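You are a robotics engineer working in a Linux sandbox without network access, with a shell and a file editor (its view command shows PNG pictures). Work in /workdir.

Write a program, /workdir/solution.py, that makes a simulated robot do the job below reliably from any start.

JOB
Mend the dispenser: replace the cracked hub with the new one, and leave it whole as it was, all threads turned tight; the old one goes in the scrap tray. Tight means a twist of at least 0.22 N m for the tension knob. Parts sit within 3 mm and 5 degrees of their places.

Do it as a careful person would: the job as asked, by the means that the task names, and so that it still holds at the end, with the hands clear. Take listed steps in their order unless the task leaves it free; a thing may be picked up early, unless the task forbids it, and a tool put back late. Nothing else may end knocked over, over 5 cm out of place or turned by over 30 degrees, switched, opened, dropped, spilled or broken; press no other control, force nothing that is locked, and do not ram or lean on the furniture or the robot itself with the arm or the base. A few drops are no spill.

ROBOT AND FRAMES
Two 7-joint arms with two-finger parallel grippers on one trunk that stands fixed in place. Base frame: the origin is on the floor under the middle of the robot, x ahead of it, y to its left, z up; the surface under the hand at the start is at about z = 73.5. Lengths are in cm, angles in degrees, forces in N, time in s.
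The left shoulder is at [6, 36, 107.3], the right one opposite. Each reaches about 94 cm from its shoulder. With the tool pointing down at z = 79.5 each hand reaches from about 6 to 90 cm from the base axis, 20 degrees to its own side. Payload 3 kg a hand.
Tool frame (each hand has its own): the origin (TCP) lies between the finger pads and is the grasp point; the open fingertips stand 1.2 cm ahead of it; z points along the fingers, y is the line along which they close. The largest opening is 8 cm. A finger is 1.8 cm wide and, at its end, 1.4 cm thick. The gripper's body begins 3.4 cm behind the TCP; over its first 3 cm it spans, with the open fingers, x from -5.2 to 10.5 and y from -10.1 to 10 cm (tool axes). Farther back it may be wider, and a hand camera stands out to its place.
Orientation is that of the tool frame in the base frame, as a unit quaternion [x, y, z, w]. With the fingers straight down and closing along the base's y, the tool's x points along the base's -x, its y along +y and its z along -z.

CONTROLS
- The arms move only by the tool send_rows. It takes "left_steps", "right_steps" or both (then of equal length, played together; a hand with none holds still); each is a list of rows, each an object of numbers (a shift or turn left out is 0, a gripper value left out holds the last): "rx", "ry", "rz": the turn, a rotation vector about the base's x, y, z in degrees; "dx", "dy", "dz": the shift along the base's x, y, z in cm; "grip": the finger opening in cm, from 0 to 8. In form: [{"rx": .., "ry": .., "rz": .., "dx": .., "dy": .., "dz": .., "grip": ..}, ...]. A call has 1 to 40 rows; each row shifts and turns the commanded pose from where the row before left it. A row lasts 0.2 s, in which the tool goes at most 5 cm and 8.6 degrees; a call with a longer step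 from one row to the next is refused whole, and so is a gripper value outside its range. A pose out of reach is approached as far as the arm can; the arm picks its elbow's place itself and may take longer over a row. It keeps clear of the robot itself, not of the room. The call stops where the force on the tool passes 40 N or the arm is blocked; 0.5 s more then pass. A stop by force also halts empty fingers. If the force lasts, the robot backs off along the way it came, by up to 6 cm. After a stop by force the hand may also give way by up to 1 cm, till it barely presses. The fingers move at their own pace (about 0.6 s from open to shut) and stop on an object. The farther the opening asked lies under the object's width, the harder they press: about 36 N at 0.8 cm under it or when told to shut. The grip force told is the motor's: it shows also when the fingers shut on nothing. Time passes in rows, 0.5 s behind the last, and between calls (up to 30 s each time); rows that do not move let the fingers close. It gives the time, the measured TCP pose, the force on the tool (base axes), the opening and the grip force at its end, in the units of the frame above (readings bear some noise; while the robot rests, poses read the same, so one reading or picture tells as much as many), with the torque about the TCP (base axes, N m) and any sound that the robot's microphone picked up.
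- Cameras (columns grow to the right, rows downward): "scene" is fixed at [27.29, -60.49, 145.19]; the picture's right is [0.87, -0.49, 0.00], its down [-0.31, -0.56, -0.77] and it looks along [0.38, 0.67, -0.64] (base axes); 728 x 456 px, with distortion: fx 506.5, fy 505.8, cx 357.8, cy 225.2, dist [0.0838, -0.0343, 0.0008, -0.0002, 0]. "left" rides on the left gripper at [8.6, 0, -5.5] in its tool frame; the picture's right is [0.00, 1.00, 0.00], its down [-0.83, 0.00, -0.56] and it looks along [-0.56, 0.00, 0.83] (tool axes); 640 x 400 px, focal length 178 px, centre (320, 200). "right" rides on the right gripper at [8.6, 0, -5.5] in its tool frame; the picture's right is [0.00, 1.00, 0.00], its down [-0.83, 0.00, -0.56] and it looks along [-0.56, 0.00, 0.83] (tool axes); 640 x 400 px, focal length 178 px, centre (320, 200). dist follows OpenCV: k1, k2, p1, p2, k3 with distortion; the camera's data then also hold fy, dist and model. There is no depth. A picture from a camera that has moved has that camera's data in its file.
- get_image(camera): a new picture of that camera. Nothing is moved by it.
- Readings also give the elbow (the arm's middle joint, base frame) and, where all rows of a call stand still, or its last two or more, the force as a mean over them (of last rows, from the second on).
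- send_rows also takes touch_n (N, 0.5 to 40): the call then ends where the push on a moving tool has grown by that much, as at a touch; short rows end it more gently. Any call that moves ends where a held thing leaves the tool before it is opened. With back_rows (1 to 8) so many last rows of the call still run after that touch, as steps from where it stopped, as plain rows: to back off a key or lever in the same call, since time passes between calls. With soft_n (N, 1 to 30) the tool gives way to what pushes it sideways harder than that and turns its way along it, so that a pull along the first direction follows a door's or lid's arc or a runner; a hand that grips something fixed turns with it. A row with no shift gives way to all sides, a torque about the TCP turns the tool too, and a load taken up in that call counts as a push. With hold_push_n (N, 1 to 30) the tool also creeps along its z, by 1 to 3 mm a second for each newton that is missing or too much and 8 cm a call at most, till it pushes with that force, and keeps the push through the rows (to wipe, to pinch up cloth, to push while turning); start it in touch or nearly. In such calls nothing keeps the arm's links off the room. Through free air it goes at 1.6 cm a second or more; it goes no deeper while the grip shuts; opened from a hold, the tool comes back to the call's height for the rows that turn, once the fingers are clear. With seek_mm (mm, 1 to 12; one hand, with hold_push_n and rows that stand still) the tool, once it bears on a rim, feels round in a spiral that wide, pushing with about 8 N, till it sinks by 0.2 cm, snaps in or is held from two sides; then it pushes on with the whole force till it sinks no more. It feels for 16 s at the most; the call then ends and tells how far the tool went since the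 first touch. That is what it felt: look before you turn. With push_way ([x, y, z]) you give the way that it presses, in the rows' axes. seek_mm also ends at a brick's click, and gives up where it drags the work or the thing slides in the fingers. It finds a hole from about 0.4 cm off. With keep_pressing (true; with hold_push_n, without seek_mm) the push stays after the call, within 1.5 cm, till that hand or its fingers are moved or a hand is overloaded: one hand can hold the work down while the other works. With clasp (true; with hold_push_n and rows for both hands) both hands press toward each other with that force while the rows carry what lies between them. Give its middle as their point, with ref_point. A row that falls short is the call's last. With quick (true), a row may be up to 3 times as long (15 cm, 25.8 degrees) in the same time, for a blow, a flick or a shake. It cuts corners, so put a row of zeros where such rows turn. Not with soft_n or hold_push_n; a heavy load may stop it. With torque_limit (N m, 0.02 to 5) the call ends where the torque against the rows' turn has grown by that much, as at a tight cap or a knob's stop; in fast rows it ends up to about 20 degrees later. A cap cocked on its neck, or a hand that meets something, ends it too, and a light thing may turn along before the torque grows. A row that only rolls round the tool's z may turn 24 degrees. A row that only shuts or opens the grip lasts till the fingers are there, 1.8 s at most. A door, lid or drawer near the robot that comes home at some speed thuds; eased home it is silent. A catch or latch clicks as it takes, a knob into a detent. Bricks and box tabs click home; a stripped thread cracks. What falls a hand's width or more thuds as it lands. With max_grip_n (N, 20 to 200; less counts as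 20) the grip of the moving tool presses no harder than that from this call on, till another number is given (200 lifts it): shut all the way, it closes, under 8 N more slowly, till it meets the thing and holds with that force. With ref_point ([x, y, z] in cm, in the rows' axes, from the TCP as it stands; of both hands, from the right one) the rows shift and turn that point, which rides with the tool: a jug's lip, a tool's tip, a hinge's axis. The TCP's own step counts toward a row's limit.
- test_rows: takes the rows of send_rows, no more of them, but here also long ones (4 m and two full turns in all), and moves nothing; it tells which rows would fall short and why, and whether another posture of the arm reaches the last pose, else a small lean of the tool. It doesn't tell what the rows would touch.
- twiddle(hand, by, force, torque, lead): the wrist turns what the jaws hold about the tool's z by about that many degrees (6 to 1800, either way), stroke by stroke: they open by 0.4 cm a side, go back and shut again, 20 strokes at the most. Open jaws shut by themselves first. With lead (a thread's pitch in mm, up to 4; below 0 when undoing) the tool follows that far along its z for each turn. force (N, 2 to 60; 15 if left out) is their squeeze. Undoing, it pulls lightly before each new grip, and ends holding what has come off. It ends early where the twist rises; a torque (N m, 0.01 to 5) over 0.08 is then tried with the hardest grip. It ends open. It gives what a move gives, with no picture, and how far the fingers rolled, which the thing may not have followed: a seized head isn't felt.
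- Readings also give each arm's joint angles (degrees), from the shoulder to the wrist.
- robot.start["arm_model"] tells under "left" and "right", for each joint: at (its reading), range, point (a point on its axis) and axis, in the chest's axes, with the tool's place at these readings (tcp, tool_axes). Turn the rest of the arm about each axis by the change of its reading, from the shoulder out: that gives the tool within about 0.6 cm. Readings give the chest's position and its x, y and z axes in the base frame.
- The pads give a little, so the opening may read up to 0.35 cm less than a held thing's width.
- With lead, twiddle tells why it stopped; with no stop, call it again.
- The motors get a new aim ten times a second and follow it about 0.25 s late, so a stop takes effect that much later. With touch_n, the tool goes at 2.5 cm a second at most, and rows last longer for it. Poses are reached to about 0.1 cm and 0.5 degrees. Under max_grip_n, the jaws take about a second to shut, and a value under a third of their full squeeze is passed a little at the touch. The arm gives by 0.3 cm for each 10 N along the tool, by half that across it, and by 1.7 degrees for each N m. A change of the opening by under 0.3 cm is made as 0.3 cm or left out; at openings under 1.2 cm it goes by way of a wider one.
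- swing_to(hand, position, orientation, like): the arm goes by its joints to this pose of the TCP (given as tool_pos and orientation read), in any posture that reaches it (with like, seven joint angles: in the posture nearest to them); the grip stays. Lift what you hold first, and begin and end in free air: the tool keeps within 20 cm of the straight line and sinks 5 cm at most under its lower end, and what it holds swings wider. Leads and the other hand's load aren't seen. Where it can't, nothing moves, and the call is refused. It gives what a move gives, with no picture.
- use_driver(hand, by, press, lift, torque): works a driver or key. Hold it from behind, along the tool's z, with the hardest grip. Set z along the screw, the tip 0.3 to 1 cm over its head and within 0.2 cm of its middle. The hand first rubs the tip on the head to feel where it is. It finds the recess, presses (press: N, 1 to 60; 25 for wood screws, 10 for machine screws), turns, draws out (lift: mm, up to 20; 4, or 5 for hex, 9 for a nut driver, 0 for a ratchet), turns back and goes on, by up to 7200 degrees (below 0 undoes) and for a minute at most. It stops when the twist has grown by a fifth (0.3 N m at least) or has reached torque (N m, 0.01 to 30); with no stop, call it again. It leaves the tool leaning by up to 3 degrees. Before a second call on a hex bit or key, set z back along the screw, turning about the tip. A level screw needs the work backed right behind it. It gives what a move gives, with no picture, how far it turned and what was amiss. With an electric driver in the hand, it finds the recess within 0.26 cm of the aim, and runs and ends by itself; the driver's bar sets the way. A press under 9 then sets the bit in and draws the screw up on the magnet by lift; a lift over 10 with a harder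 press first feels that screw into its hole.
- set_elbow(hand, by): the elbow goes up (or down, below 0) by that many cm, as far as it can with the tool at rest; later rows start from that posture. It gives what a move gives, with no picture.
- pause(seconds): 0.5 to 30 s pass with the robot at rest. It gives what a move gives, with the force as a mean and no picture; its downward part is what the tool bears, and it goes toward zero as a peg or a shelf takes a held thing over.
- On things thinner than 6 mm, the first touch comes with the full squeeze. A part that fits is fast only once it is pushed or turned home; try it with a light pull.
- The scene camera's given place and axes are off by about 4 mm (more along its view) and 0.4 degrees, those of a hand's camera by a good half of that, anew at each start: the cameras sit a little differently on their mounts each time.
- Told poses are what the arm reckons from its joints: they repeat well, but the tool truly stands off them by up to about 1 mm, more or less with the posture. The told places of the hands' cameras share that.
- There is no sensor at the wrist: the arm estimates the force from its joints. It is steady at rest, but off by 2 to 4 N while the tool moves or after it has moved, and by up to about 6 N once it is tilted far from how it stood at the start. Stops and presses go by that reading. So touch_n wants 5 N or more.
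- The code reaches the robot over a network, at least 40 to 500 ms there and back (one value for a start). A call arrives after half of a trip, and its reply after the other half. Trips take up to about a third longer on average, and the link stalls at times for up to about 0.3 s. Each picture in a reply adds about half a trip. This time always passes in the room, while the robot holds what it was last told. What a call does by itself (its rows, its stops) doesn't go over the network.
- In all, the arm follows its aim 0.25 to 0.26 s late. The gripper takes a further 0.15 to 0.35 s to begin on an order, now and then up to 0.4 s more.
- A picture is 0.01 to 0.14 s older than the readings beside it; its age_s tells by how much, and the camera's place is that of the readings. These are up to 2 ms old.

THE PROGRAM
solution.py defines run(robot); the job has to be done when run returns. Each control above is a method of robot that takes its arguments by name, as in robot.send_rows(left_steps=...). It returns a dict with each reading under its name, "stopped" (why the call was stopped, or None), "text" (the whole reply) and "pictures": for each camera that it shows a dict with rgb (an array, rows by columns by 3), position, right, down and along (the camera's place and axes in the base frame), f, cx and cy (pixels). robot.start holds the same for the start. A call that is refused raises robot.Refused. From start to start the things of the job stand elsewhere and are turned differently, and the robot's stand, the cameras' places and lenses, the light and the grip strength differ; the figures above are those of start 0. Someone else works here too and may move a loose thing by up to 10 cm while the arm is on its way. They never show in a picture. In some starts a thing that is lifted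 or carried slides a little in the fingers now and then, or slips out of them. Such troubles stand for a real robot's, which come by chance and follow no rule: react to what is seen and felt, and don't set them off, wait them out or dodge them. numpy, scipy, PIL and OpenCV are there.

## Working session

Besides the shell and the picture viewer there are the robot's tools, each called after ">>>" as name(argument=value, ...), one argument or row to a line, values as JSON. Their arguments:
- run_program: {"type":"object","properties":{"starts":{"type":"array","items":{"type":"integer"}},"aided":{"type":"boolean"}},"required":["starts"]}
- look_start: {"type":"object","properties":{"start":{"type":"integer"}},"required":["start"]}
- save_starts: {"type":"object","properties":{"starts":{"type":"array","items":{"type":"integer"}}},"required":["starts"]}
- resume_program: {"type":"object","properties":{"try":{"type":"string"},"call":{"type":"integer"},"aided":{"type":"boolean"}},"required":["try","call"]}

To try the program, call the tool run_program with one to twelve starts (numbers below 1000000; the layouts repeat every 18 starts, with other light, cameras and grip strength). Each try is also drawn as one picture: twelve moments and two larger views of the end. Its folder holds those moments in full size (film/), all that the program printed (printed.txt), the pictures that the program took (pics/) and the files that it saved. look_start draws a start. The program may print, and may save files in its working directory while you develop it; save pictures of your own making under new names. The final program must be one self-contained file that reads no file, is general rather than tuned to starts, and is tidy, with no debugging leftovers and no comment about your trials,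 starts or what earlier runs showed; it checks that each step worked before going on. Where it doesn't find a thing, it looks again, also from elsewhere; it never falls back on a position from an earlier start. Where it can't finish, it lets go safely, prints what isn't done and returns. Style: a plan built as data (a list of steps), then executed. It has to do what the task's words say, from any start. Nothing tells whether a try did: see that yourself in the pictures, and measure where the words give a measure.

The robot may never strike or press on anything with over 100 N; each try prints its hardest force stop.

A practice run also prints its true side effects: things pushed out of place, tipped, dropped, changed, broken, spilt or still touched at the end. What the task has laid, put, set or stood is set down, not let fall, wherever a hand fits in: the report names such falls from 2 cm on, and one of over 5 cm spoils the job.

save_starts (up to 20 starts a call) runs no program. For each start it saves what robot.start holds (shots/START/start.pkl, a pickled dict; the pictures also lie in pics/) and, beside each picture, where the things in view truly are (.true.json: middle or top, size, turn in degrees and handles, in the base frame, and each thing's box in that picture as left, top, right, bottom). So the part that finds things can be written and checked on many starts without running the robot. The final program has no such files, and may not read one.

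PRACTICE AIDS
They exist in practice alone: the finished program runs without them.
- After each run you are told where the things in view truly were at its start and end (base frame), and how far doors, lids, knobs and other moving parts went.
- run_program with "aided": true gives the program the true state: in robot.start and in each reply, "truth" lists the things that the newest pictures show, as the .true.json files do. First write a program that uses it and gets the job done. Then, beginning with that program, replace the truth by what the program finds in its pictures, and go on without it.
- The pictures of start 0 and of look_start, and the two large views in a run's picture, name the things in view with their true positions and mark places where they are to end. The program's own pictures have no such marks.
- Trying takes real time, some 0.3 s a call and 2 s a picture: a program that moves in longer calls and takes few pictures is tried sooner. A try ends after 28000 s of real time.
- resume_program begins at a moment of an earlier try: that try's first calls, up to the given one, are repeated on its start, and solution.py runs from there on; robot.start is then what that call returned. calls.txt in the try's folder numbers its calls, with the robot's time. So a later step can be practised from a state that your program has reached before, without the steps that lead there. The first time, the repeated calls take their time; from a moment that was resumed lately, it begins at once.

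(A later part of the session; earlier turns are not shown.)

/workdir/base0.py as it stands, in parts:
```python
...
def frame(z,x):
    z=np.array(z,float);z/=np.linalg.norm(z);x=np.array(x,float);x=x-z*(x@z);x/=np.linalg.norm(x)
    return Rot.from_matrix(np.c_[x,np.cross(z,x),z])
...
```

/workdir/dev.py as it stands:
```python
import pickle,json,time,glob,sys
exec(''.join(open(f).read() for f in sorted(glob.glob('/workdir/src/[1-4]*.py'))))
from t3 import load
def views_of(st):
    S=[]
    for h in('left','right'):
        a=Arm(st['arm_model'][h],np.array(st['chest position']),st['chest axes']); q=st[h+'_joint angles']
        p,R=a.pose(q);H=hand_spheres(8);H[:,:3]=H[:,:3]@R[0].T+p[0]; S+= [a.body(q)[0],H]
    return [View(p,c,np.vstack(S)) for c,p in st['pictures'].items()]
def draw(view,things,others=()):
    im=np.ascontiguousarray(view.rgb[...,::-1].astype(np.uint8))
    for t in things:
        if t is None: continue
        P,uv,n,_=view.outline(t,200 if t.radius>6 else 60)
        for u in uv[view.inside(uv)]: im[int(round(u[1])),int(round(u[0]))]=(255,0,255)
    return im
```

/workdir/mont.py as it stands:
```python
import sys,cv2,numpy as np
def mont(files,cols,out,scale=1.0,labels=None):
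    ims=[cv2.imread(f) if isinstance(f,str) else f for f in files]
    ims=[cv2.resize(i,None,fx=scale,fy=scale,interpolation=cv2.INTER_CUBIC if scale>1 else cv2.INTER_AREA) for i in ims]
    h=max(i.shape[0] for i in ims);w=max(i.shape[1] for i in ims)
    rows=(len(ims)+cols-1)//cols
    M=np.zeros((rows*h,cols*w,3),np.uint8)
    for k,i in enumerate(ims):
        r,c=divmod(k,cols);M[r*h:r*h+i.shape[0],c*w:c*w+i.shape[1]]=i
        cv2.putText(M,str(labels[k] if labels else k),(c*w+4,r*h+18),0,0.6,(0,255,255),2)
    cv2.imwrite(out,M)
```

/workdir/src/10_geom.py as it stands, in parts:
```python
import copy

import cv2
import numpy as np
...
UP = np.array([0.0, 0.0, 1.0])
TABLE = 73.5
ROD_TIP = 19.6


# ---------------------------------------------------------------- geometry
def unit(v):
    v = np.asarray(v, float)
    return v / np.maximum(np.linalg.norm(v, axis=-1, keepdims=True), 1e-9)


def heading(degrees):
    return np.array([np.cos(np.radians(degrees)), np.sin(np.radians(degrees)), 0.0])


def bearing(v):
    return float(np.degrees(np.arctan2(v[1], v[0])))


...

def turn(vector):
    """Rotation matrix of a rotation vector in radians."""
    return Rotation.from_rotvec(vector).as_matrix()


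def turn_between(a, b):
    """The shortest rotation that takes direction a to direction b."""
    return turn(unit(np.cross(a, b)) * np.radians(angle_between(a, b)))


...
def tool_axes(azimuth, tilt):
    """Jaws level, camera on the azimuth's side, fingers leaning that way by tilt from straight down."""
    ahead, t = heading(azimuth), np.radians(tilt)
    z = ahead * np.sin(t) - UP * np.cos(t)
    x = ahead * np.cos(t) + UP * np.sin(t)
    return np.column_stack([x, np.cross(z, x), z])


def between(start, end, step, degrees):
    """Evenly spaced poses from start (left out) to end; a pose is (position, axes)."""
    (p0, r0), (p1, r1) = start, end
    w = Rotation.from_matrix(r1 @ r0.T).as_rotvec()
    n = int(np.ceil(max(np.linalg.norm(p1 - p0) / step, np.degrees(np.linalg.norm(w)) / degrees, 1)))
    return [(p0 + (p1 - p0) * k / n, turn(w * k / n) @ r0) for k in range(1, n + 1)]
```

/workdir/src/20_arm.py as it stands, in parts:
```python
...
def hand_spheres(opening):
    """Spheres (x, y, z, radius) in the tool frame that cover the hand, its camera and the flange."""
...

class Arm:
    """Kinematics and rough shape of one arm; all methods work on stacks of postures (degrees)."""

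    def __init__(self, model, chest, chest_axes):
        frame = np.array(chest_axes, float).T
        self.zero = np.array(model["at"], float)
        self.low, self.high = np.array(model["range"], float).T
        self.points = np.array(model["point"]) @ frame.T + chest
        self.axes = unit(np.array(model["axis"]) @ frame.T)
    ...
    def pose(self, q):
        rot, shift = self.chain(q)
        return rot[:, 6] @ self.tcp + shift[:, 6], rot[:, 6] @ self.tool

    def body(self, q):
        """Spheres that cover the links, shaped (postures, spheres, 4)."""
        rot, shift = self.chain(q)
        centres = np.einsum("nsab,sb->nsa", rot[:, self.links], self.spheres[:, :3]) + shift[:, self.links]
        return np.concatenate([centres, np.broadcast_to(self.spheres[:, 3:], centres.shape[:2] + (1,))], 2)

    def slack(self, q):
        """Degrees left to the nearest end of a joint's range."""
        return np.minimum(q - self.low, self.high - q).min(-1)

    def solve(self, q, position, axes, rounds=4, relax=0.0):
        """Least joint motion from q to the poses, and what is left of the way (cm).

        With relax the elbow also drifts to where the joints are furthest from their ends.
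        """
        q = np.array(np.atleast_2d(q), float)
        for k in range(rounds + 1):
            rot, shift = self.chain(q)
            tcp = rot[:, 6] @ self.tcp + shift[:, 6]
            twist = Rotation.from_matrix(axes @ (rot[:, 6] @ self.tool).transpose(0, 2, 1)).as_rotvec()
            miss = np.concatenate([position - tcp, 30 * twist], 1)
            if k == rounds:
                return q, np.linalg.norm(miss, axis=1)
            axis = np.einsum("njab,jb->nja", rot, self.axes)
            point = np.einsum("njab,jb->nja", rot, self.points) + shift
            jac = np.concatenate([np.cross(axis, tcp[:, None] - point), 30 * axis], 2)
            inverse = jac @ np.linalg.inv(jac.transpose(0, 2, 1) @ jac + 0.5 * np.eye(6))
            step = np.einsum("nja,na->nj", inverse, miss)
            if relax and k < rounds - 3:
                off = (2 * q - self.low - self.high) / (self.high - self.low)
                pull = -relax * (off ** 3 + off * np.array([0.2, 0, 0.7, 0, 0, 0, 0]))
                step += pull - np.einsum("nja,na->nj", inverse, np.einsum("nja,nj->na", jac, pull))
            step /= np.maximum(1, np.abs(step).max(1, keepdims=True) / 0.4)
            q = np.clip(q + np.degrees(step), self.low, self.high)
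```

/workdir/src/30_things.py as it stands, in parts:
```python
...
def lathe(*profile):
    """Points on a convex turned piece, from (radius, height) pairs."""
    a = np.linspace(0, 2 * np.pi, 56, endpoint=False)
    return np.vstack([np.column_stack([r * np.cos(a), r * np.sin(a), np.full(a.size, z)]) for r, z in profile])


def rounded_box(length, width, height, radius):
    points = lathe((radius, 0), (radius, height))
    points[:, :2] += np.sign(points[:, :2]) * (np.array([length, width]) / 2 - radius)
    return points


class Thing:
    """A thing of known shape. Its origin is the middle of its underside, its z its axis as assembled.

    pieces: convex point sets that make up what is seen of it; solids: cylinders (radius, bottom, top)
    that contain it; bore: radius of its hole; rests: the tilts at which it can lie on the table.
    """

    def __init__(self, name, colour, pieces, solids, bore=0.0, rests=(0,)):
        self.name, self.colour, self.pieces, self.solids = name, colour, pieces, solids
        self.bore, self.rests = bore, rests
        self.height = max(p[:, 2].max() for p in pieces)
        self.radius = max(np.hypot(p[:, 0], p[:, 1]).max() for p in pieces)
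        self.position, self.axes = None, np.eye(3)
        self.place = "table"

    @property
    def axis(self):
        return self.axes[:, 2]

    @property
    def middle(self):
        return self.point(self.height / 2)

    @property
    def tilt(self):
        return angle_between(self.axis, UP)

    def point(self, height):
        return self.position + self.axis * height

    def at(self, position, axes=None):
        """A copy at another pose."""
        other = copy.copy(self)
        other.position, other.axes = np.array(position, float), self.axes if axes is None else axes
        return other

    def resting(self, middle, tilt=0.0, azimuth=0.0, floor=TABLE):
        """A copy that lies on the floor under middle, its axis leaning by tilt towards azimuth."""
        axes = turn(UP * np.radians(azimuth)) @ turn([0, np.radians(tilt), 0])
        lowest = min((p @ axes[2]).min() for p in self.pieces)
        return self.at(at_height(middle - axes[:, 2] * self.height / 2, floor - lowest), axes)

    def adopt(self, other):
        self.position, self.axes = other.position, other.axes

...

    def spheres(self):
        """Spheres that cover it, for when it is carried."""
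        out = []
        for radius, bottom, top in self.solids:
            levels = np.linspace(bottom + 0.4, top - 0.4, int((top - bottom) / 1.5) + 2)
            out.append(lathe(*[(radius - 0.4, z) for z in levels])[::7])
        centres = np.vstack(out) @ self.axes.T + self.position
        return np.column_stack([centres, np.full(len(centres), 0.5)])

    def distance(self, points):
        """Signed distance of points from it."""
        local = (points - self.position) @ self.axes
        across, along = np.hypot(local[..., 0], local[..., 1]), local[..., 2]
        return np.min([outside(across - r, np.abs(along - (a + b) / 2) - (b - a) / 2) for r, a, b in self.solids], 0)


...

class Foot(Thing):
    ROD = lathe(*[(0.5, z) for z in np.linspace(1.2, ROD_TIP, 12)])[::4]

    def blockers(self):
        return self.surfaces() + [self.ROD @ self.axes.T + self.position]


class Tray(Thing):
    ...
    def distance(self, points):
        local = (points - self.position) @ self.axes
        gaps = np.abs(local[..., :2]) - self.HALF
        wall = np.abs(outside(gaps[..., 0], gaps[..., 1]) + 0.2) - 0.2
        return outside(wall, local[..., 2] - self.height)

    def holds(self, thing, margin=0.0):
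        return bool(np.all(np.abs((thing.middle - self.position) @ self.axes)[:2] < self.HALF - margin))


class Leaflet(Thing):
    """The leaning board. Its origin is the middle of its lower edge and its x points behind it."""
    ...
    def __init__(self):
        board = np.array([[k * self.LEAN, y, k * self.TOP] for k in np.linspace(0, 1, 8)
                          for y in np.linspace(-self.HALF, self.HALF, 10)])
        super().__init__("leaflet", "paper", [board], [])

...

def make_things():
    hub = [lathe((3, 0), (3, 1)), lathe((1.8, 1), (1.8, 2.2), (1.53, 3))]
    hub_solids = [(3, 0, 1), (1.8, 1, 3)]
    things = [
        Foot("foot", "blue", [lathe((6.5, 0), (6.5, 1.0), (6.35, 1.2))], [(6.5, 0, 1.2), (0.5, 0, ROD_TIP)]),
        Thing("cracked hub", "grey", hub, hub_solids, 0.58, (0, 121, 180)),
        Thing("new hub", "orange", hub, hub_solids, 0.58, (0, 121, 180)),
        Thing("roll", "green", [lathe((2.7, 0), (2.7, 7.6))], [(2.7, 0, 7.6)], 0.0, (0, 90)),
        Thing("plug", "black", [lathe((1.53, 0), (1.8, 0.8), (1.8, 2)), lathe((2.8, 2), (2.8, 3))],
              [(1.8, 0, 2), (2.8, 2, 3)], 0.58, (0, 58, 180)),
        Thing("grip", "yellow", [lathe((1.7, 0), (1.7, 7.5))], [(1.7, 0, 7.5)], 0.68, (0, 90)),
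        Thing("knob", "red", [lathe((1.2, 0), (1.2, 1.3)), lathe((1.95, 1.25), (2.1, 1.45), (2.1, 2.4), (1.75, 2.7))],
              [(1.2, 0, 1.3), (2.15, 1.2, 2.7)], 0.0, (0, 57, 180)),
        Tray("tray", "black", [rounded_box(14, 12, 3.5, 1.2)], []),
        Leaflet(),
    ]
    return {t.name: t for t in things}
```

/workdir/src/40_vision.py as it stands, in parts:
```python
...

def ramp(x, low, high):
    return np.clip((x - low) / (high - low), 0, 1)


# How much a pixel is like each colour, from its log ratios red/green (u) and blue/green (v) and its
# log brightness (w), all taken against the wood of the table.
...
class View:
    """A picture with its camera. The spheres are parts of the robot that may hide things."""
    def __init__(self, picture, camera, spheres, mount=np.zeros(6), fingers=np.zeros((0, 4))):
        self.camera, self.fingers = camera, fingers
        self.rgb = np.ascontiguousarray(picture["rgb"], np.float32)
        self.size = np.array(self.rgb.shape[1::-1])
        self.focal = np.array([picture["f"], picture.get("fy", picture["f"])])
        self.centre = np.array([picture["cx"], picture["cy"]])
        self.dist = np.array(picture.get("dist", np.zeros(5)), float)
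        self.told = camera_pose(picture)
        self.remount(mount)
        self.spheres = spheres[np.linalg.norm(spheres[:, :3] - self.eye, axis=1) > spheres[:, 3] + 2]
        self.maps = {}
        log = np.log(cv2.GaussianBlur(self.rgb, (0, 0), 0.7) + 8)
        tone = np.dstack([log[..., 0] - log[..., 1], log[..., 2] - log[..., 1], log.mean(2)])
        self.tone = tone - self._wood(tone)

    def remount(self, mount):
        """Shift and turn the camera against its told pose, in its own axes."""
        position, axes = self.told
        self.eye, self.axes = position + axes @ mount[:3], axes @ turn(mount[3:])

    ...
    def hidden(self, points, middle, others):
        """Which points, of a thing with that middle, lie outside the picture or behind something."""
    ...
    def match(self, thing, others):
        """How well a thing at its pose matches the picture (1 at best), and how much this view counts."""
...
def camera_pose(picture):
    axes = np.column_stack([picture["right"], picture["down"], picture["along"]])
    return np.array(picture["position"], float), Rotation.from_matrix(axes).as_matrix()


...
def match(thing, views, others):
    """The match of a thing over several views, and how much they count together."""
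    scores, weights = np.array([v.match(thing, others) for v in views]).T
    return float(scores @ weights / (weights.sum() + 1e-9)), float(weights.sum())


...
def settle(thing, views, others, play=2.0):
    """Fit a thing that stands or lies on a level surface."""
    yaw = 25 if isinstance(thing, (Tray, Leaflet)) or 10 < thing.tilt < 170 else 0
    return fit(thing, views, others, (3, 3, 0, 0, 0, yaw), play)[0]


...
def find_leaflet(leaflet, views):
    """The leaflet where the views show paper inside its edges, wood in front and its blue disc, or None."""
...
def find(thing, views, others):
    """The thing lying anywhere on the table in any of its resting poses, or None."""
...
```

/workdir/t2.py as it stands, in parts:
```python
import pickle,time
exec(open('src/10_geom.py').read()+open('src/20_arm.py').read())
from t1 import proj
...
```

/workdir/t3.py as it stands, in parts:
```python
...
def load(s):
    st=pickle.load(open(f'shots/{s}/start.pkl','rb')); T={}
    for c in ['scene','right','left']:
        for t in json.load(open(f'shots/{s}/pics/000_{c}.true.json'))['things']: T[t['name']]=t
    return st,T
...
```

View /workdir/v/z.png

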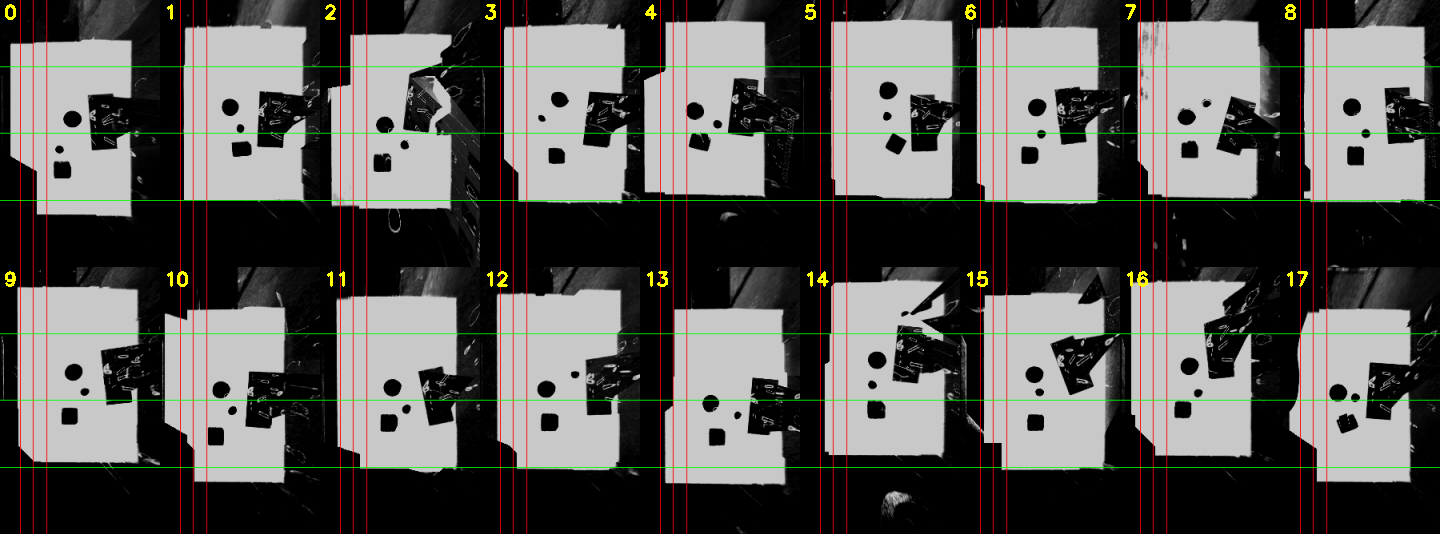

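```bash
cd /workdir && python3 - <<'E'
import re
s=open('src/10_geom.py').read()
s=s[:s.index('def between(')]
s=s.replace('''def turn(vector):''','''def ramp(x, low, high):
    return np.clip((x - low) / (high - low), 0, 1)


def turn(vector):''')
s=s.replace('import copy\n','import copy\nfrom collections import namedtuple\n')
s=s.replace('ROD_TIP = 19.6\n','ROD_TIP = 19.6\nHOVER = TABLE + 33\n')
s+='''class Pose:
    """A position with its axes as columns, or a stack of them."""

    def __init__(self, position, axes):
        self.position, self.axes = np.asarray(position, float), np.asarray(axes, float)

    @staticmethod
    def stack(poses):
        return Pose([p.position for p in poses], [p.axes for p in poses])

    def __getitem__(self, index):
        return Pose(self.position[index], self.axes[index])

    @property
    def azimuth(self):
        return bearing(np.cross(UP, self.axes[:, 1]))

    def shifted(self, shift):
        return Pose(self.position + shift, self.axes)

    def backed(self, by):
        return self.shifted(-by * self.axes[..., 2])

    def raised_to(self, z):
        return self.shifted(np.maximum(z - self.position[..., 2], 0)[..., None] * UP)

    def outer(self, local):
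        """A pose given in this frame, in the base frame."""
        return Pose(self.position + self.axes @ local.position, self.axes @ local.axes)

    def inner(self, pose):
        """A pose given in the base frame, in this frame."""
        return Pose((pose.position - self.position) @ self.axes, self.axes.T @ pose.axes)

    def place(self, spheres):
        """Spheres (x, y, z, radius) given in this frame, in the base frame."""
        centres = spheres[:, :3] @ np.swapaxes(self.axes, -1, -2) + self.position[..., None, :]
        return np.concatenate([centres, np.broadcast_to(spheres[:, 3:], centres.shape[:-1] + (1,))], -1)

    def way_to(self, other):
        """The shift and the rotation vector that lead to another pose."""
        return other.position - self.position, Rotation.from_matrix(other.axes @ np.swapaxes(self.axes, -1, -2)).as_rotvec()

    def towards(self, other, share):
        shift, spin = self.way_to(other)
        return Pose(self.position + shift * share, turn(spin * share) @ self.axes)

    def steps_to(self, other, step, degrees):
        """Evenly spaced poses up to another one."""
        shift, spin = (np.linalg.norm(v, axis=-1).max() for v in self.way_to(other))
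        count = int(np.ceil(max(shift / step, np.degrees(spin) / degrees, 1)))
        return [self.towards(other, k / count) for k in range(1, count + 1)]


'''
open('src/10_geom.py','w').write(s)

s=open('src/40_vision.py').read()
s=s.replace('''def ramp(x, low, high):
    return np.clip((x - low) / (high - low), 0, 1)


''','')
s=s.replace('''        position, axes = self.told
        self.eye, self.axes = position + axes @ mount[:3], axes @ turn(mount[3:])''','''        pose = self.told.outer(Pose(mount[:3], turn(mount[3:])))
        self.eye, self.axes = pose.position, pose.axes''')
s=s.replace('''    return np.array(picture["position"], float), Rotation.from_matrix(axes).as_matrix()''','''    return Pose(picture["position"], Rotation.from_matrix(axes).as_matrix())''')
s=s.replace('''        self.rgb = np.ascontiguousarray(picture["rgb"], np.float32)
''','''        self.rgb = np.ascontiguousarray(picture["rgb"][:None if camera == "scene" else PALM_ROW], np.float32)
''')
s=s.replace('''# How much a pixel''','''PALM_ROW = 345

# How much a pixel''')
open('src/40_vision.py','w').write(s)

s=open('src/20_arm.py').read()
s=s.replace('''class Arm:''','''def finger_spheres(opening):
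    """Spheres in the tool frame that cover the fingers as the hand's own camera sees them."""
    shape = [(x, 0.75, z, 0.75) for x in (-0.4, 0.4) for z in (0.7, -0.3)]
    shape += [(x, y, z, 0.9) for x in (-0.4, 0.5) for y, z in ((1.4, -0.3), (1.7, -1.3), (1.8, -2.2), (2.0, -3.1), (3.0, -3.1))]
    return np.array([(x, side * (opening / 2 + y), z, r) for side in (-1, 1) for x, y, z, r in shape])


class Arm:''')
s=s.replace('''        return rot[:, 6] @ self.tcp + shift[:, 6], rot[:, 6] @ self.tool
''','''        return Pose(rot[:, 6] @ self.tcp + shift[:, 6], rot[:, 6] @ self.tool)
''')
s=s.replace('def solve(self, q, position, axes, rounds=4, relax=0.0):','def solve(self, q, poses, rounds=3, relax=0.0):')
s=s.replace('''            twist = Rotation.from_matrix(axes @ (rot[:, 6] @ self.tool).transpose(0, 2, 1)).as_rotvec()
            miss = np.concatenate([position - tcp, 30 * twist], 1)
''','''            way, twist = Pose(tcp, rot[:, 6] @ self.tool).way_to(poses)
            miss = np.concatenate([way, 30 * twist], 1)
''')
open('src/20_arm.py','w').write(s)

s=open('dev.py').read()
s=s.replace("p,R=a.pose(q);H=hand_spheres(8);H[:,:3]=H[:,:3]@R[0].T+p[0]; S+= [a.body(q)[0],H]","S+= [a.body(q)[0],a.pose(q)[0].place(hand_spheres(8))]")
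s=s.replace("[1-4]*.py","[1-9]*.py")
open('dev.py','w').write(s)
E
cat > t8.py <<'E'
from dev import *
from mont import mont
ims=[]
for f in ['004_start0/k3','004_start0/g2','007_start0/n3','006_start0/h2']:
    d=pickle.load(open(f'runs/{f}.pkl','rb')); r=d['read']
    P=Pose(r['left_tool_pos'],Rotation.from_quat(r['left_orientation']).as_matrix())
    v=View(d['pic'],'left',np.zeros((0,4)),fingers=P.place(finger_spheres(r['left_gripper_width'])))
    u,w=np.meshgrid(np.arange(640),np.arange(345)); pts=v.eye+np.stack([(u-320)/177.5,(w-200)/177.5,1+0*u],-1).reshape(-1,3)@v.axes.T*10
    h=v.hidden(pts,pts[0],[]).reshape(345,640).astype(np.uint8)
    im=np.ascontiguousarray(d['pic']['rgb'][...,::-1]); e=cv2.morphologyEx(h,cv2.MORPH_GRADIENT,np.ones((2,2),np.uint8))>0
    im[:345][e]=(255,0,255); ims.append(im[200:380,140:500])
mont(ims,2,'v/z.png',1.8)
E
python3 t8.py
```

```text
(no output)
```

View /workdir/v/z.png

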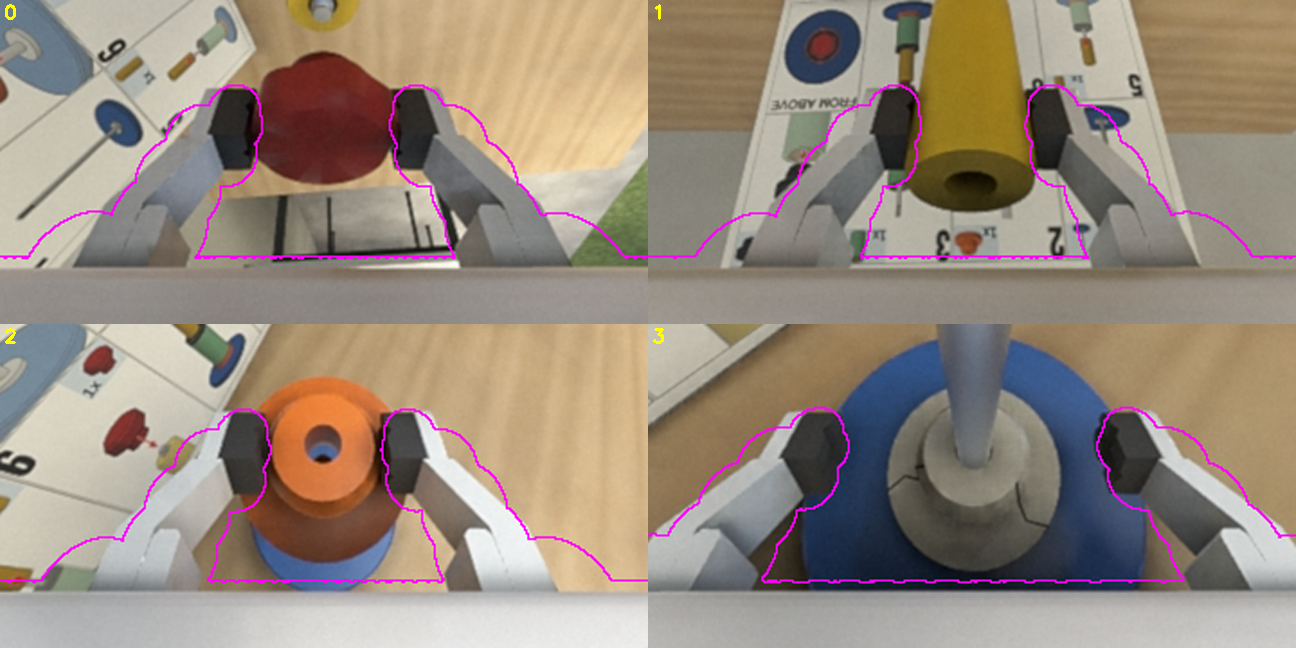

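```bash
cd /workdir && python3 - <<'E'
s=open('src/20_arm.py').read()
s=s.replace("((1.4, -0.3), (1.7, -1.3), (1.8, -2.2), (2.0, -3.1), (3.0, -3.1))","((1.3, -0.3), (1.8, -1.3), (2.2, -2.2), (2.3, -3.1), (3.0, -3.1))")
open('src/20_arm.py','w').write(s)

s=open('src/30_things.py').read()
a=s.index('class Thing:'); b=s.index('    @property\n    def axis(self)')
s=s[:a]+'''class Thing:
    """A thing of known shape. Its origin is the middle of its underside, its z its axis as assembled.

    pieces: convex point sets that make up what is seen of it; solids: cylinders (radius, bottom, top)
    that contain it; bore: radius of its hole; rests: the tilts at which it can lie on the table.
    place says what bears it: "table", "tray", "rod", "roll" or "hand".
    """

    def __init__(self, name, colour, pieces, solids=(), bore=0.0, rests=(0,)):
        self.name, self.colour, self.pieces, self.solids = name, colour, pieces, solids
        self.bore, self.rests = bore, rests
        self.height = max(p[:, 2].max() for p in pieces)
        self.radius = max(np.hypot(p[:, 0], p[:, 1]).max() for p in pieces)
        self.position, self.axes = None, np.eye(3)
        self.place = "table"

    @property
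    def pose(self):
        return Pose(self.position, self.axes)

'''+s[b:]
s=s.replace('''    def spheres(self):
        """Spheres that cover it, for when it is carried."""
        out = []
        for radius, bottom, top in self.solids:
            levels = np.linspace(bottom + 0.4, top - 0.4, int((top - bottom) / 1.5) + 2)
            out.append(lathe(*[(radius - 0.4, z) for z in levels])[::7])
        centres = np.vstack(out) @ self.axes.T + self.position
        return np.column_stack([centres, np.full(len(centres), 0.5)])

''','')
s=s.replace('''class Foot(Thing):''','''# How the jaws take a part: the angle between the fingers and its axis, the height on its axis,
# how far ahead of the TCP that point lies, and the part's width there.
Grasp = namedtuple("Grasp", "angle height ahead width")


class Part(Thing):
    """A part that goes on the rod.

    seat: height of its underside over the table when fitted; fitting: the grasp that passes along the rod;
    waist: height and width at which it is taken when not upright; topple: tilt from which it rights itself.
    """

    def __init__(self, *shape, seat, fitting, waist, topple=0):
        super().__init__(*shape)
        self.seat, self.fitting, self.waist, self.topple = seat, fitting, waist, topple
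        self.place = "rod"

    def spheres(self):
        """Spheres in its own frame that cover it."""
        centres = np.vstack([lathe(*[(radius - 0.4, z) for z in np.linspace(low + 0.4, top - 0.4, int((top - low) / 1.5) + 2)])[::7]
                             for radius, low, top in self.solids])
        return np.column_stack([centres, np.full(len(centres), 0.5)])


class Foot(Thing):''')
s=s.replace('super().__init__("leaflet", "paper", [board], [])','super().__init__("leaflet", "paper", [board])')
s=s[:s.index('def make_things')]+'''def make_things():
    hub = [lathe((3, 0), (3, 1)), lathe((1.8, 1), (1.8, 2.2), (1.53, 3))], [(3, 0, 1), (1.8, 1, 3)], 0.58, (0, 121, 180)
    hub_handling = dict(seat=1.7, fitting=Grasp(67, 2.55, 0.45, 3.55), waist=(0.5, 5.95), topple=26)
    things = [
        Leaflet(),
        Foot("foot", "blue", [lathe((6.5, 0), (6.5, 1.0), (6.35, 1.2))], [(6.5, 0, 1.2), (0.5, 0, ROD_TIP)]),
        Tray("tray", "black", [rounded_box(14, 12, 3.5, 1.2)]),
        Part("new hub", "orange", *hub, **hub_handling),
        Part("cracked hub", "grey", *hub, **hub_handling),
        Part("roll", "green", [lathe((2.7, 0), (2.7, 7.6))], [(2.7, 0, 7.6)], 0.0, (0, 90),
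             seat=2.7, fitting=Grasp(78, 6.4, 0.3, 5.3), waist=(4.8, 5.3)),
        Part("plug", "black", [lathe((1.53, 0), (1.8, 0.8), (1.8, 2)), lathe((2.8, 2), (2.8, 3))],
             [(1.8, 0, 2), (2.8, 2, 3)], 0.58, (0, 58, 180),
             seat=8.3, fitting=Grasp(67, 2.7, 0.45, 5.55), waist=(2.5, 5.55), topple=10),
        Part("grip", "yellow", [lathe((1.7, 0), (1.7, 7.5))], [(1.7, 0, 7.5)], 0.68, (0, 90),
             seat=11.3, fitting=Grasp(0, 6.2, 0, 3.35), waist=(5.2, 3.35)),
        Part("knob", "red", [lathe((1.2, 0), (1.2, 1.3)), lathe((1.95, 1.25), (2.1, 1.45), (2.1, 2.4), (1.75, 2.7))],
             [(1.2, 0, 1.3), (2.15, 1.2, 2.7)], 0.0, (0, 57, 180),
             seat=18.8, fitting=Grasp(0, 2.3, 0, 4.1), waist=(1.95, 4.1), topple=8),
    ]
    things = {t.name: t for t in things}
    things["new hub"].place, things["plug"].place = "table", "roll"
    return things


'''
open('src/30_things.py','w').write(s)
E
cat > src/50_hand.py <<'E'
# ---------------------------------------------------------------- driving a hand

class Trouble(Exception):
    """Something went otherwise than it should have."""


class Hand:
    """One arm with its gripper, and the part that it holds."""

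    CAMERA = Pose([8.56, 0, -5.47], np.column_stack([[0, 1, 0], unit([-0.8268, 0, -0.5625]), unit([-0.5625, 0, 0.8268])]))

    def __init__(self, robot, side):
        start = robot.start
        self.robot, self.side = robot, side
        self.arm = Arm(start["arm_model"][side], np.array(start["chest position"]), start["chest axes"])
        self._read(start)
        self.home, self.aim = self.q, self.pose
        self.load, self.grasp, self.held_width = None, None, 0.0
        self.parked = False

    def _read(self, reply):
        self.q = np.array(reply[f"{self.side}_joint angles"])
        self.pose = Pose(reply[f"{self.side}_tool_pos"], Rotation.from_quat(reply[f"{self.side}_orientation"]).as_matrix())
        self.width = reply[f"{self.side}_gripper_width"]
        self.moment = np.array(reply[f"{self.side}_moment"])

    def _call(self, control, **arguments):
        try:
            reply = getattr(self.robot, control)(**arguments)
        except self.robot.Refused as refusal:
            self.aim = self.pose
            raise Trouble(f"{control} was refused: {refusal}") from None
        self._read(reply)
        self.parked = False
        shift, spin = (np.linalg.norm(v) for v in self.aim.way_to(self.pose))
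        astray = reply["stopped"] or shift > 0.2 or np.degrees(spin) > 1.2
        self.aim = self.pose if astray else self.aim.towards(self.pose, 0.4)
        return reply

    def spheres(self):
        return np.vstack([self.arm.body(self.q)[0], self.pose.place(hand_spheres(self.width))])

    def take_pose_from(self, picture):
        """The camera's told pose is steadier than the tool's reading."""
        self.pose = camera_pose(picture).outer(self.CAMERA.inner(Pose(np.zeros(3), np.eye(3))))
        self.aim = self.aim.towards(self.pose, 0.6)

    def move(self, *poses, step=2.5, degrees=6.0, grip=None, **limits):
        """Go in straight lines through the poses; returns whether one of the limits ended the move."""
        path, last = [], self.aim
        for pose in poses:
            path += [last] * (2 * bool(path)) + last.steps_to(pose, step, degrees)
            last = pose
        for first in range(0, len(path), 40):
            rows = []
            for pose in path[first:first + 40]:
                shift, spin = self.aim.way_to(pose)
                rows.append(dict(zip(("dx", "dy", "dz", "rx", "ry", "rz"), np.r_[shift, np.degrees(spin)].tolist())))
                self.aim = pose
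            if grip is not None:
                rows[0]["grip"] = float(min(grip, 8))
            reply = self._call("send_rows", **{f"{self.side}_steps": rows}, **limits)
            self.check_hold()
            if reply["stopped"] and limits:
                return True
            if reply["stopped"]:
                raise Trouble(f"the {self.side} arm was {reply['stopped']}")
        if np.linalg.norm(self.pose.position - last.position) > 1:
            raise Trouble(f"the {self.side} arm fell short of its aim")
        return False

    def swing(self, pose, q):
        reply = self._call("swing_to", hand=self.side, position=pose.position.tolist(),
                           orientation=Rotation.from_matrix(pose.axes).as_quat().tolist(), like=q.tolist())
        if reply["stopped"]:
            raise Trouble(f"the {self.side} arm was {reply['stopped']}")

    def twiddle(self, by, torque, lead):
        return self._call("twiddle", hand=self.side, by=by, force=30, torque=torque, lead=lead)

    def grip(self, width):
        self._call("send_rows", **{f"{self.side}_steps": [{"grip": float(min(width, 8))}]})

    def hold(self, part, width):
        """Shut the jaws on a part that should be that wide."""
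        self.grip(0)
        if abs(self.width - width) > 0.55:
            raise Trouble(f"the jaws shut to {self.width:.1f} cm instead of {width:.1f} cm on the {part.name}")
        self.load, self.grasp, self.held_width = part, self.pose.inner(part.pose), self.width
        part.place = "hand"

    def check_hold(self):
        if self.load is None:
            return
        part = self.load
        part.adopt(self.pose.outer(self.grasp))
        if self.width < self.held_width - 1.2:
            self.load, part.place = None, "lost"
            raise Trouble(f"the {part.name} has slipped out of the jaws")

    def release(self, place):
        self.load.place, self.load = place, None
        self.grip(self.held_width + 2)


E
cat > src/60_bench.py <<'E'
# ---------------------------------------------------------------- what is known of the table

class Bench:
    """The hands and the things, kept up to date from pictures."""

    PLUG_HEIGHT = 5.6

    def __init__(self, robot):
        self.robot = robot
        self.hands = [Hand(robot, side) for side in ("left", "right")]
        self.things = make_things()
        self.mounts = {camera: np.zeros(6) for camera in ("scene", "left", "right")}
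        self.leaflet, self.foot, self.tray, self.roll, self.plug = (
            self.things[name] for name in ("leaflet", "foot", "tray", "roll", "plug"))

    def view(self, camera, picture=None):
        picture = picture or self.robot.get_image(camera=camera)["pictures"][camera]
        spheres, fingers = [], np.zeros((0, 4))
        for hand in self.hands:
            if hand.side == camera:
                hand.take_pose_from(picture)
                hand.check_hold()
                fingers = hand.pose.place(finger_spheres(hand.width))
            else:
                spheres.append(hand.spheres())
        self.restack()
        return View(picture, camera, np.vstack(spheres), self.mounts[camera], fingers)

    def restack(self):
        """Let the parts follow what bears them."""
        for part in self.things.values():
            if part.place == "rod" and self.foot.position is not None:
                part.adopt(Pose(self.foot.point(part.seat), np.eye(3)))
        if self.plug.place == "roll" and self.roll.position is not None:
            self.plug.adopt(Pose(self.roll.point(self.PLUG_HEIGHT), self.roll.axes))

    def bearer(self, thing):
        """The roll for the plug that sits in it, else the thing itself."""
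        return self.roll if thing.place == "roll" else thing

    def face(self, thing):
        """What shows the pose of a thing best: for the roll, the plug that covers it."""
        return self.plug if thing is self.roll and self.plug.place == "roll" else thing

    def others(self, *things):
        """Every thing of known pose but these."""
        names = [t.name for t in things]
        return [t for t in self.things.values()
                if t.position is not None and self.bearer(t).place != "lost" and t.name not in names]

    def stack(self):
        return [self.foot] + [t for t in self.things.values() if self.bearer(t).place == "rod"]

    def follow(self, thing, fitted):
        """Move a thing as its face has to move to come to the fitted pose."""
        thing.adopt(fitted.pose.outer(self.face(thing).pose.inner(thing.pose)))
        self.restack()

    def confirm(self, thing, views, play=2.0):
        """Whether the views show a resting thing about where it is believed to be; None if they can't tell.

        If they do, its pose is refined.
        """
        face = self.face(thing)
        others = self.others(thing, face)
        if match(face, views, others)[1] < 0.15:
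            return None
        fitted = settle(face, views, others, play)
        if match(fitted, views, others)[0] < 0.4:
            return False
        self.follow(thing, fitted)
        return True

    def search(self, thing, views):
        """Look for a thing anywhere on the table; returns whether it was found."""
        if thing is self.leaflet:
            found = find_leaflet(thing, views)
        else:
            found = find(thing, views, self.others(thing, self.face(thing), *(self.stack() if thing is self.foot else [])))
        if found is not None:
            thing.adopt(found)
            thing.place = "table"
            self.restack()
        return found is not None

    def review(self, views):
        """Follow up the things on the table that are no longer where they were; returns those that moved."""
        moved = []
        for thing in self.others(self.leaflet):
            if thing.place != "table":
                continue
            score, weight = match(self.face(thing), views, self.others(thing, self.face(thing)))
            before = thing.middle
            if weight > 0.3 and score < 0.45 and not self.confirm(thing, views):
                self.search(thing, views)
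            if np.linalg.norm(thing.middle - before) > 1.5:
                print(f"The {thing.name} has been moved.")
                moved.append(thing)
        return moved

    def measure_load(self, hand, view):
        """Find how the part sits in the jaws now."""
        part, face = hand.load, self.face(hand.load)
        fitted, share = fit_held(face, view, hand.pose.axes)
        if share < 0.4:
            return False
        self.follow(part, fitted)
        hand.grasp = hand.pose.inner(part.pose)
        return True


E
cat > src/70_planner.py <<'E'
# ---------------------------------------------------------------- planning moves

Pick = namedtuple("Pick", "cost hand grasp pose q_hover q_lifted")
Put = namedtuple("Put", "cost route spot")

BACK = 6.0


def squeeze(gap, least, ample):
    """A cost that is 0 with ample room, 1 with the least that will do, and infinite below that."""
    return np.where(gap < least, np.inf, ramp(-gap, -ample, -least) ** 2)


def gap(spheres, things):
    """The least room between each set of spheres (..., count, 4) and the things."""
    gaps = [(t.distance(spheres[..., :3]) - spheres[..., 3]).min(-1) for t in things]
    return np.min(gaps, 0) if gaps else np.full(spheres.shape[:-2], 99.0)


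def headroom(spheres):
    return (spheres[..., 2] - spheres[..., 3]).min(-1) - TABLE


def grasp_pose(part, grasp, azimuth):
    """The tool's pose for a grasp, lifted where the hand would else meet the table."""
    lean = np.degrees(np.arctan2(part.axis @ heading(azimuth), part.axis[2]))
    axes = tool_axes(azimuth, (grasp.angle - lean + 180) % 360 - 180)
    pose = Pose(part.point(grasp.height) - axes[:, 2] * grasp.ahead, axes)
    return pose.shifted(UP * max(0, 0.17 - headroom(pose.place(hand_spheres(8)))))


def holding_pose(held, target, azimuth):
    """The tool's pose that brings a part, held at a pose in the tool frame, to the target."""
    axis = held.axes[:, 2]
    lean = np.arctan2(target.axis @ heading(azimuth), target.axis[2])
    axes = tool_axes(azimuth, np.degrees(np.arctan2(axis[0], -axis[2]) - lean))
    axes = turn_between(axes @ axis, target.axis) @ axes
    return Pose(target.position - axes @ held.position, axes)


def grasp_options(part, fitting):
    """Pairs of a grasp and an azimuth from which to take the part."""
    level = not 10 < part.tilt < 170
    azimuths = np.arange(-180, 180, 15) if level else bearing(part.axis) + np.array([0, 180])
    if fitting:
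        return [(part.fitting, azimuth) for azimuth in azimuths]
    height, width = (part.fitting.height, part.fitting.width) if part.tilt < 10 else part.waist
    return [(Grasp((tilt + np.degrees(np.arctan2(part.axis @ heading(azimuth), part.axis[2])) + 180) % 360 - 180,
                   height, 0.2, width), azimuth) for azimuth in azimuths for tilt in (-24, -12, 0, 15, 30, 42)]


class Planner:
    """Finds ways for one hand, and for the part that it is to move, among the things as they are known."""

    def __init__(self, bench, hand, part=None):
        self.bench, self.hand, self.arm, self.part = bench, hand, hand.arm, part
        self.own = [part, bench.face(part)] if part else []
        self.things = bench.others(*self.own)
        self.other_arm = next(h for h in bench.hands if h is not hand).spheres()

    def strain(self, q, poses, opening=8.0, load=None, tight=()):
        """The cost of postures. The hand may come as near as it likes to the tight things."""
        body, hand = self.arm.body(q), poses.place(hand_spheres(opening))
        loose = [t for t in self.things if t not in tight]
        cost = squeeze(self.arm.slack(q), 3, 25) + squeeze(q[:, 3], 32, 60)
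        cost += squeeze(np.minimum(gap(body, self.things), headroom(body)), 1, 6)
        cost += squeeze(gap(hand, loose), 0.8, 4) + squeeze(np.minimum(gap(hand, tight), headroom(hand)), 0, 1e-3)
        if load is not None:
            cost += squeeze(gap(poses.place(load), loose), 0.8, 2)
        return cost

    def follow(self, q, route, **carrying):
        """The postures at the end of routes that are followed by rows, and the worst strain on the way."""
        q, cost = np.array(np.broadcast_to(q, (len(route[0].position), 7))), np.zeros(len(route[0].position))
        for start, end in zip(route, route[1:]):
            for poses in start.steps_to(end, 2.5, 10):
                live = np.isfinite(cost)
                if live.any():
                    before = q[live]
                    q[live], miss = self.arm.solve(before, poses[live], 2)
                    jump = np.abs(q[live] - before).max(1)
                    strain = self.strain(q[live], poses[live], **carrying) + squeeze(-miss, -0.3, -0.1) + squeeze(-jump, -25, -14)
                    cost[live] = np.maximum(cost[live], strain)
        return q, cost

    def postures(self, poses, **carrying):
        """Comfortable postures for poses, and their strain."""
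        q, miss = self.arm.solve(np.tile(self.hand.home, (len(poses.position), 1)), poses, 26, 0.3)
        return q, self.strain(q, poses, **carrying) + squeeze(-miss, -0.3, -0.1)

    def best_pose(self, poses, extra=0.0):
        """The best of some poses with its posture, or None if the arm can take none of them."""
        poses = Pose.stack(poses)
        q, cost = self.postures(poses)
        best = np.argmin(cost + extra)
        return (poses[best], q[best]) if np.isfinite(cost[best]) else None

    def can_swing(self, start, end):
        q = np.linspace(start, end, 30)
        poses = self.arm.pose(q)
        spheres = np.concatenate([self.arm.body(q), poses.place(hand_spheres(8))], 1)
        return min(gap(spheres, self.things).min(), headroom(spheres).min()) > 2.5

    def load_shape(self, held):
        """Spheres in the tool frame that cover the part, with the plug if that rides in it."""
        return np.vstack([held.outer(self.part.pose.inner(t.pose)).place(t.spheres()) for t in self.own])

    def lifted(self, poses):
        """Where a grasp ends once the part is off the rod or off the table."""
        return poses.shifted(UP * (ROD_TIP + 2 - self.part.seat if self.part.place == "rod" else 5))

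    def picks(self, fitting):
        """The ways to take the part where it is, the best first."""
        part = self.part
        options = grasp_options(part, fitting)
        poses = Pose.stack([grasp_pose(part, *option) for option in options])
        tight = self.own + (self.bench.stack() if part.place == "rod" else [])
        opening = min(8, options[0][0].width + 3.5)
        q, cost = self.postures(poses, opening=opening, tight=tight)
        live = np.flatnonzero(np.isfinite(cost))
        if not live.size:
            return []
        poses, q, cost = poses[live], q[live], cost[live]
        near = poses.backed(BACK)
        q_hover, way_in = self.follow(q, [poses, near, near.raised_to(HOVER)], opening=opening, tight=tight)
        q_lifted, way_out = self.follow(q, [poses, self.lifted(poses)], opening=opening, tight=[t for t in tight if t not in self.own])
        cost = np.max([cost, way_in, way_out], 0) + 0.1 * np.abs(q - self.hand.home).mean(1) / 30
        cost += 0 if fitting else 0.3 * (1 + poses.axes[:, 2, 2])
        return [Pick(cost[k], self.hand, options[live[k]][0], poses[k], q_hover[k], q_lifted[k])
                for k in np.argsort(cost) if np.isfinite(cost[k])]

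    def put_on_rod(self, q, start, held, width):
        """The best way from a pose to the part's seat: past a look at the foot, over the tip and down."""
        foot, part = self.bench.foot, self.part
        seat = part.at(foot.point(part.seat), np.eye(3))
        azimuths = start.azimuth + np.arange(-150, 151, 15)
        ends = Pose.stack([holding_pose(held, seat, azimuth) for azimuth in azimuths])
        over = ends.shifted(UP * (ROD_TIP + 2 - part.seat))
        sight = over
        if part.fitting.angle > 30:
            sight = over.shifted(-12 * UP - 14 * np.array([heading(a) for a in azimuths]))
        starts = Pose.stack([start] * len(azimuths))
        best = None
        for level in (sight.position[0, 2], over.position[0, 2]):
            route = [starts, starts.raised_to(level), sight.raised_to(level), sight, sight.raised_to(over.position[0, 2]), over]
            put = self.finish(q, route, ends, self.bench.stack(), held, width, 0.002 * np.abs(azimuths - start.azimuth))
            if put and (best is None or put.cost + 0.3 < best.cost):
                best = put._replace(spot=seat)
        return best

    def put_down(self, q, start, held, width, spots, floor=TABLE, tight=()):
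        """The best way from a pose to set the part down, as upright as can be, on one of the spots (point, cost)."""
        part, axis = self.part, held.axes[:, 2]
        angle = np.degrees(np.arctan2(axis[0], -axis[2]))
        leans = {np.copysign(lean, angle): lean / 60 for lean in (0, part.topple / 3, part.topple)}
        leans.update({np.copysign(rest, angle): 1 + rest / 60 for rest in part.rests[1:] if rest < part.tilt - 20})
        options = [(part.resting(spot, lean, azimuth, floor), azimuth, cost + extra + 0.002 * abs(azimuth - start.azimuth))
                   for spot, cost in spots for lean, extra in leans.items() if -30 < angle - lean < 85
                   for azimuth in start.azimuth + np.arange(-90, 91, 30)]
        if not options:
            return None
        ends = Pose.stack([holding_pose(held, target, azimuth) for target, azimuth, _ in options])
        extra = np.array([option[2] for option in options])
        keep = np.argsort(extra + self.postures(ends, opening=width, tight=tight)[1])[:40]
        ends, starts, best = ends[keep], Pose.stack([start] * len(keep)), None
        for rise in (5, ROD_TIP + 2):
            above = ends.shifted(UP * rise)
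            level = np.maximum(above.position[:, 2], start.position[2])
            route = [starts, starts.raised_to(level), above.raised_to(level), ends.shifted(UP * 5)]
            put = self.finish(q, route, ends, tight, held, width, extra[keep])
            if put and (best is None or put.cost + 0.3 < best.cost):
                best = put._replace(spot=options[keep[put.spot]][0])
        return best

    def finish(self, q, route, ends, tight, held, width, extra):
        """The best of some routes, each continued down to its end pose and away from there with open jaws."""
        load, away = self.load_shape(held), ends.backed(BACK)
        q, carry = self.follow(q, route, opening=width, load=load)
        q, lower = self.follow(q, [route[-1], ends], opening=width, load=load, tight=tight)
        q, leave = self.follow(q, [ends, away, away.raised_to(HOVER)], opening=min(8, width + 2), tight=tight)
        cost = np.max([carry, lower, leave], 0) + extra
        best = np.argmin(cost)
        return Put(cost[best], [poses[best] for poses in route[1:] + [ends]], best) if np.isfinite(cost[best]) else None

    def free_spots(self, spots, lanes, fitting):
        """The best of some spots, with their costs, for the part to stand free and for this hand to take it again."""
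        part = self.part
        columns = np.array([[0, 0, z, part.radius] for z in (1, part.height)]) + np.pad(spots, ((0, 0), (0, 1)))[:, None]
        cost = 2 * squeeze(gap(columns, self.things), 3, 13) + np.linalg.norm((spots - part.middle)[:, :2], axis=1) / 60
        for lane in lanes:
            room = np.linalg.norm(columns[:, :, None, :3] - lane[:, :3], axis=3) - lane[:, 3] - part.radius
            cost += 3 * ramp(-room.min((1, 2)), -5, -1)
        keep = np.argsort(cost)[:70]
        grasp = part.fitting if fitting else part.fitting._replace(angle=0)
        poses = Pose.stack([grasp_pose(part.resting(spots[k]), grasp, a) for k in keep for a in range(-180, 180, 30)])
        q, strain = self.postures(poses)
        strain = np.maximum(strain, self.follow(q, [poses, poses.backed(BACK)])[1])
        cost = cost[keep] + np.sort(strain.reshape(len(keep), -1))[:, :2].mean(1)
        return [(spots[keep[k]], cost[k]) for k in np.argsort(cost)[:8] if np.isfinite(cost[k])]


E
```

```text
(no output)
```

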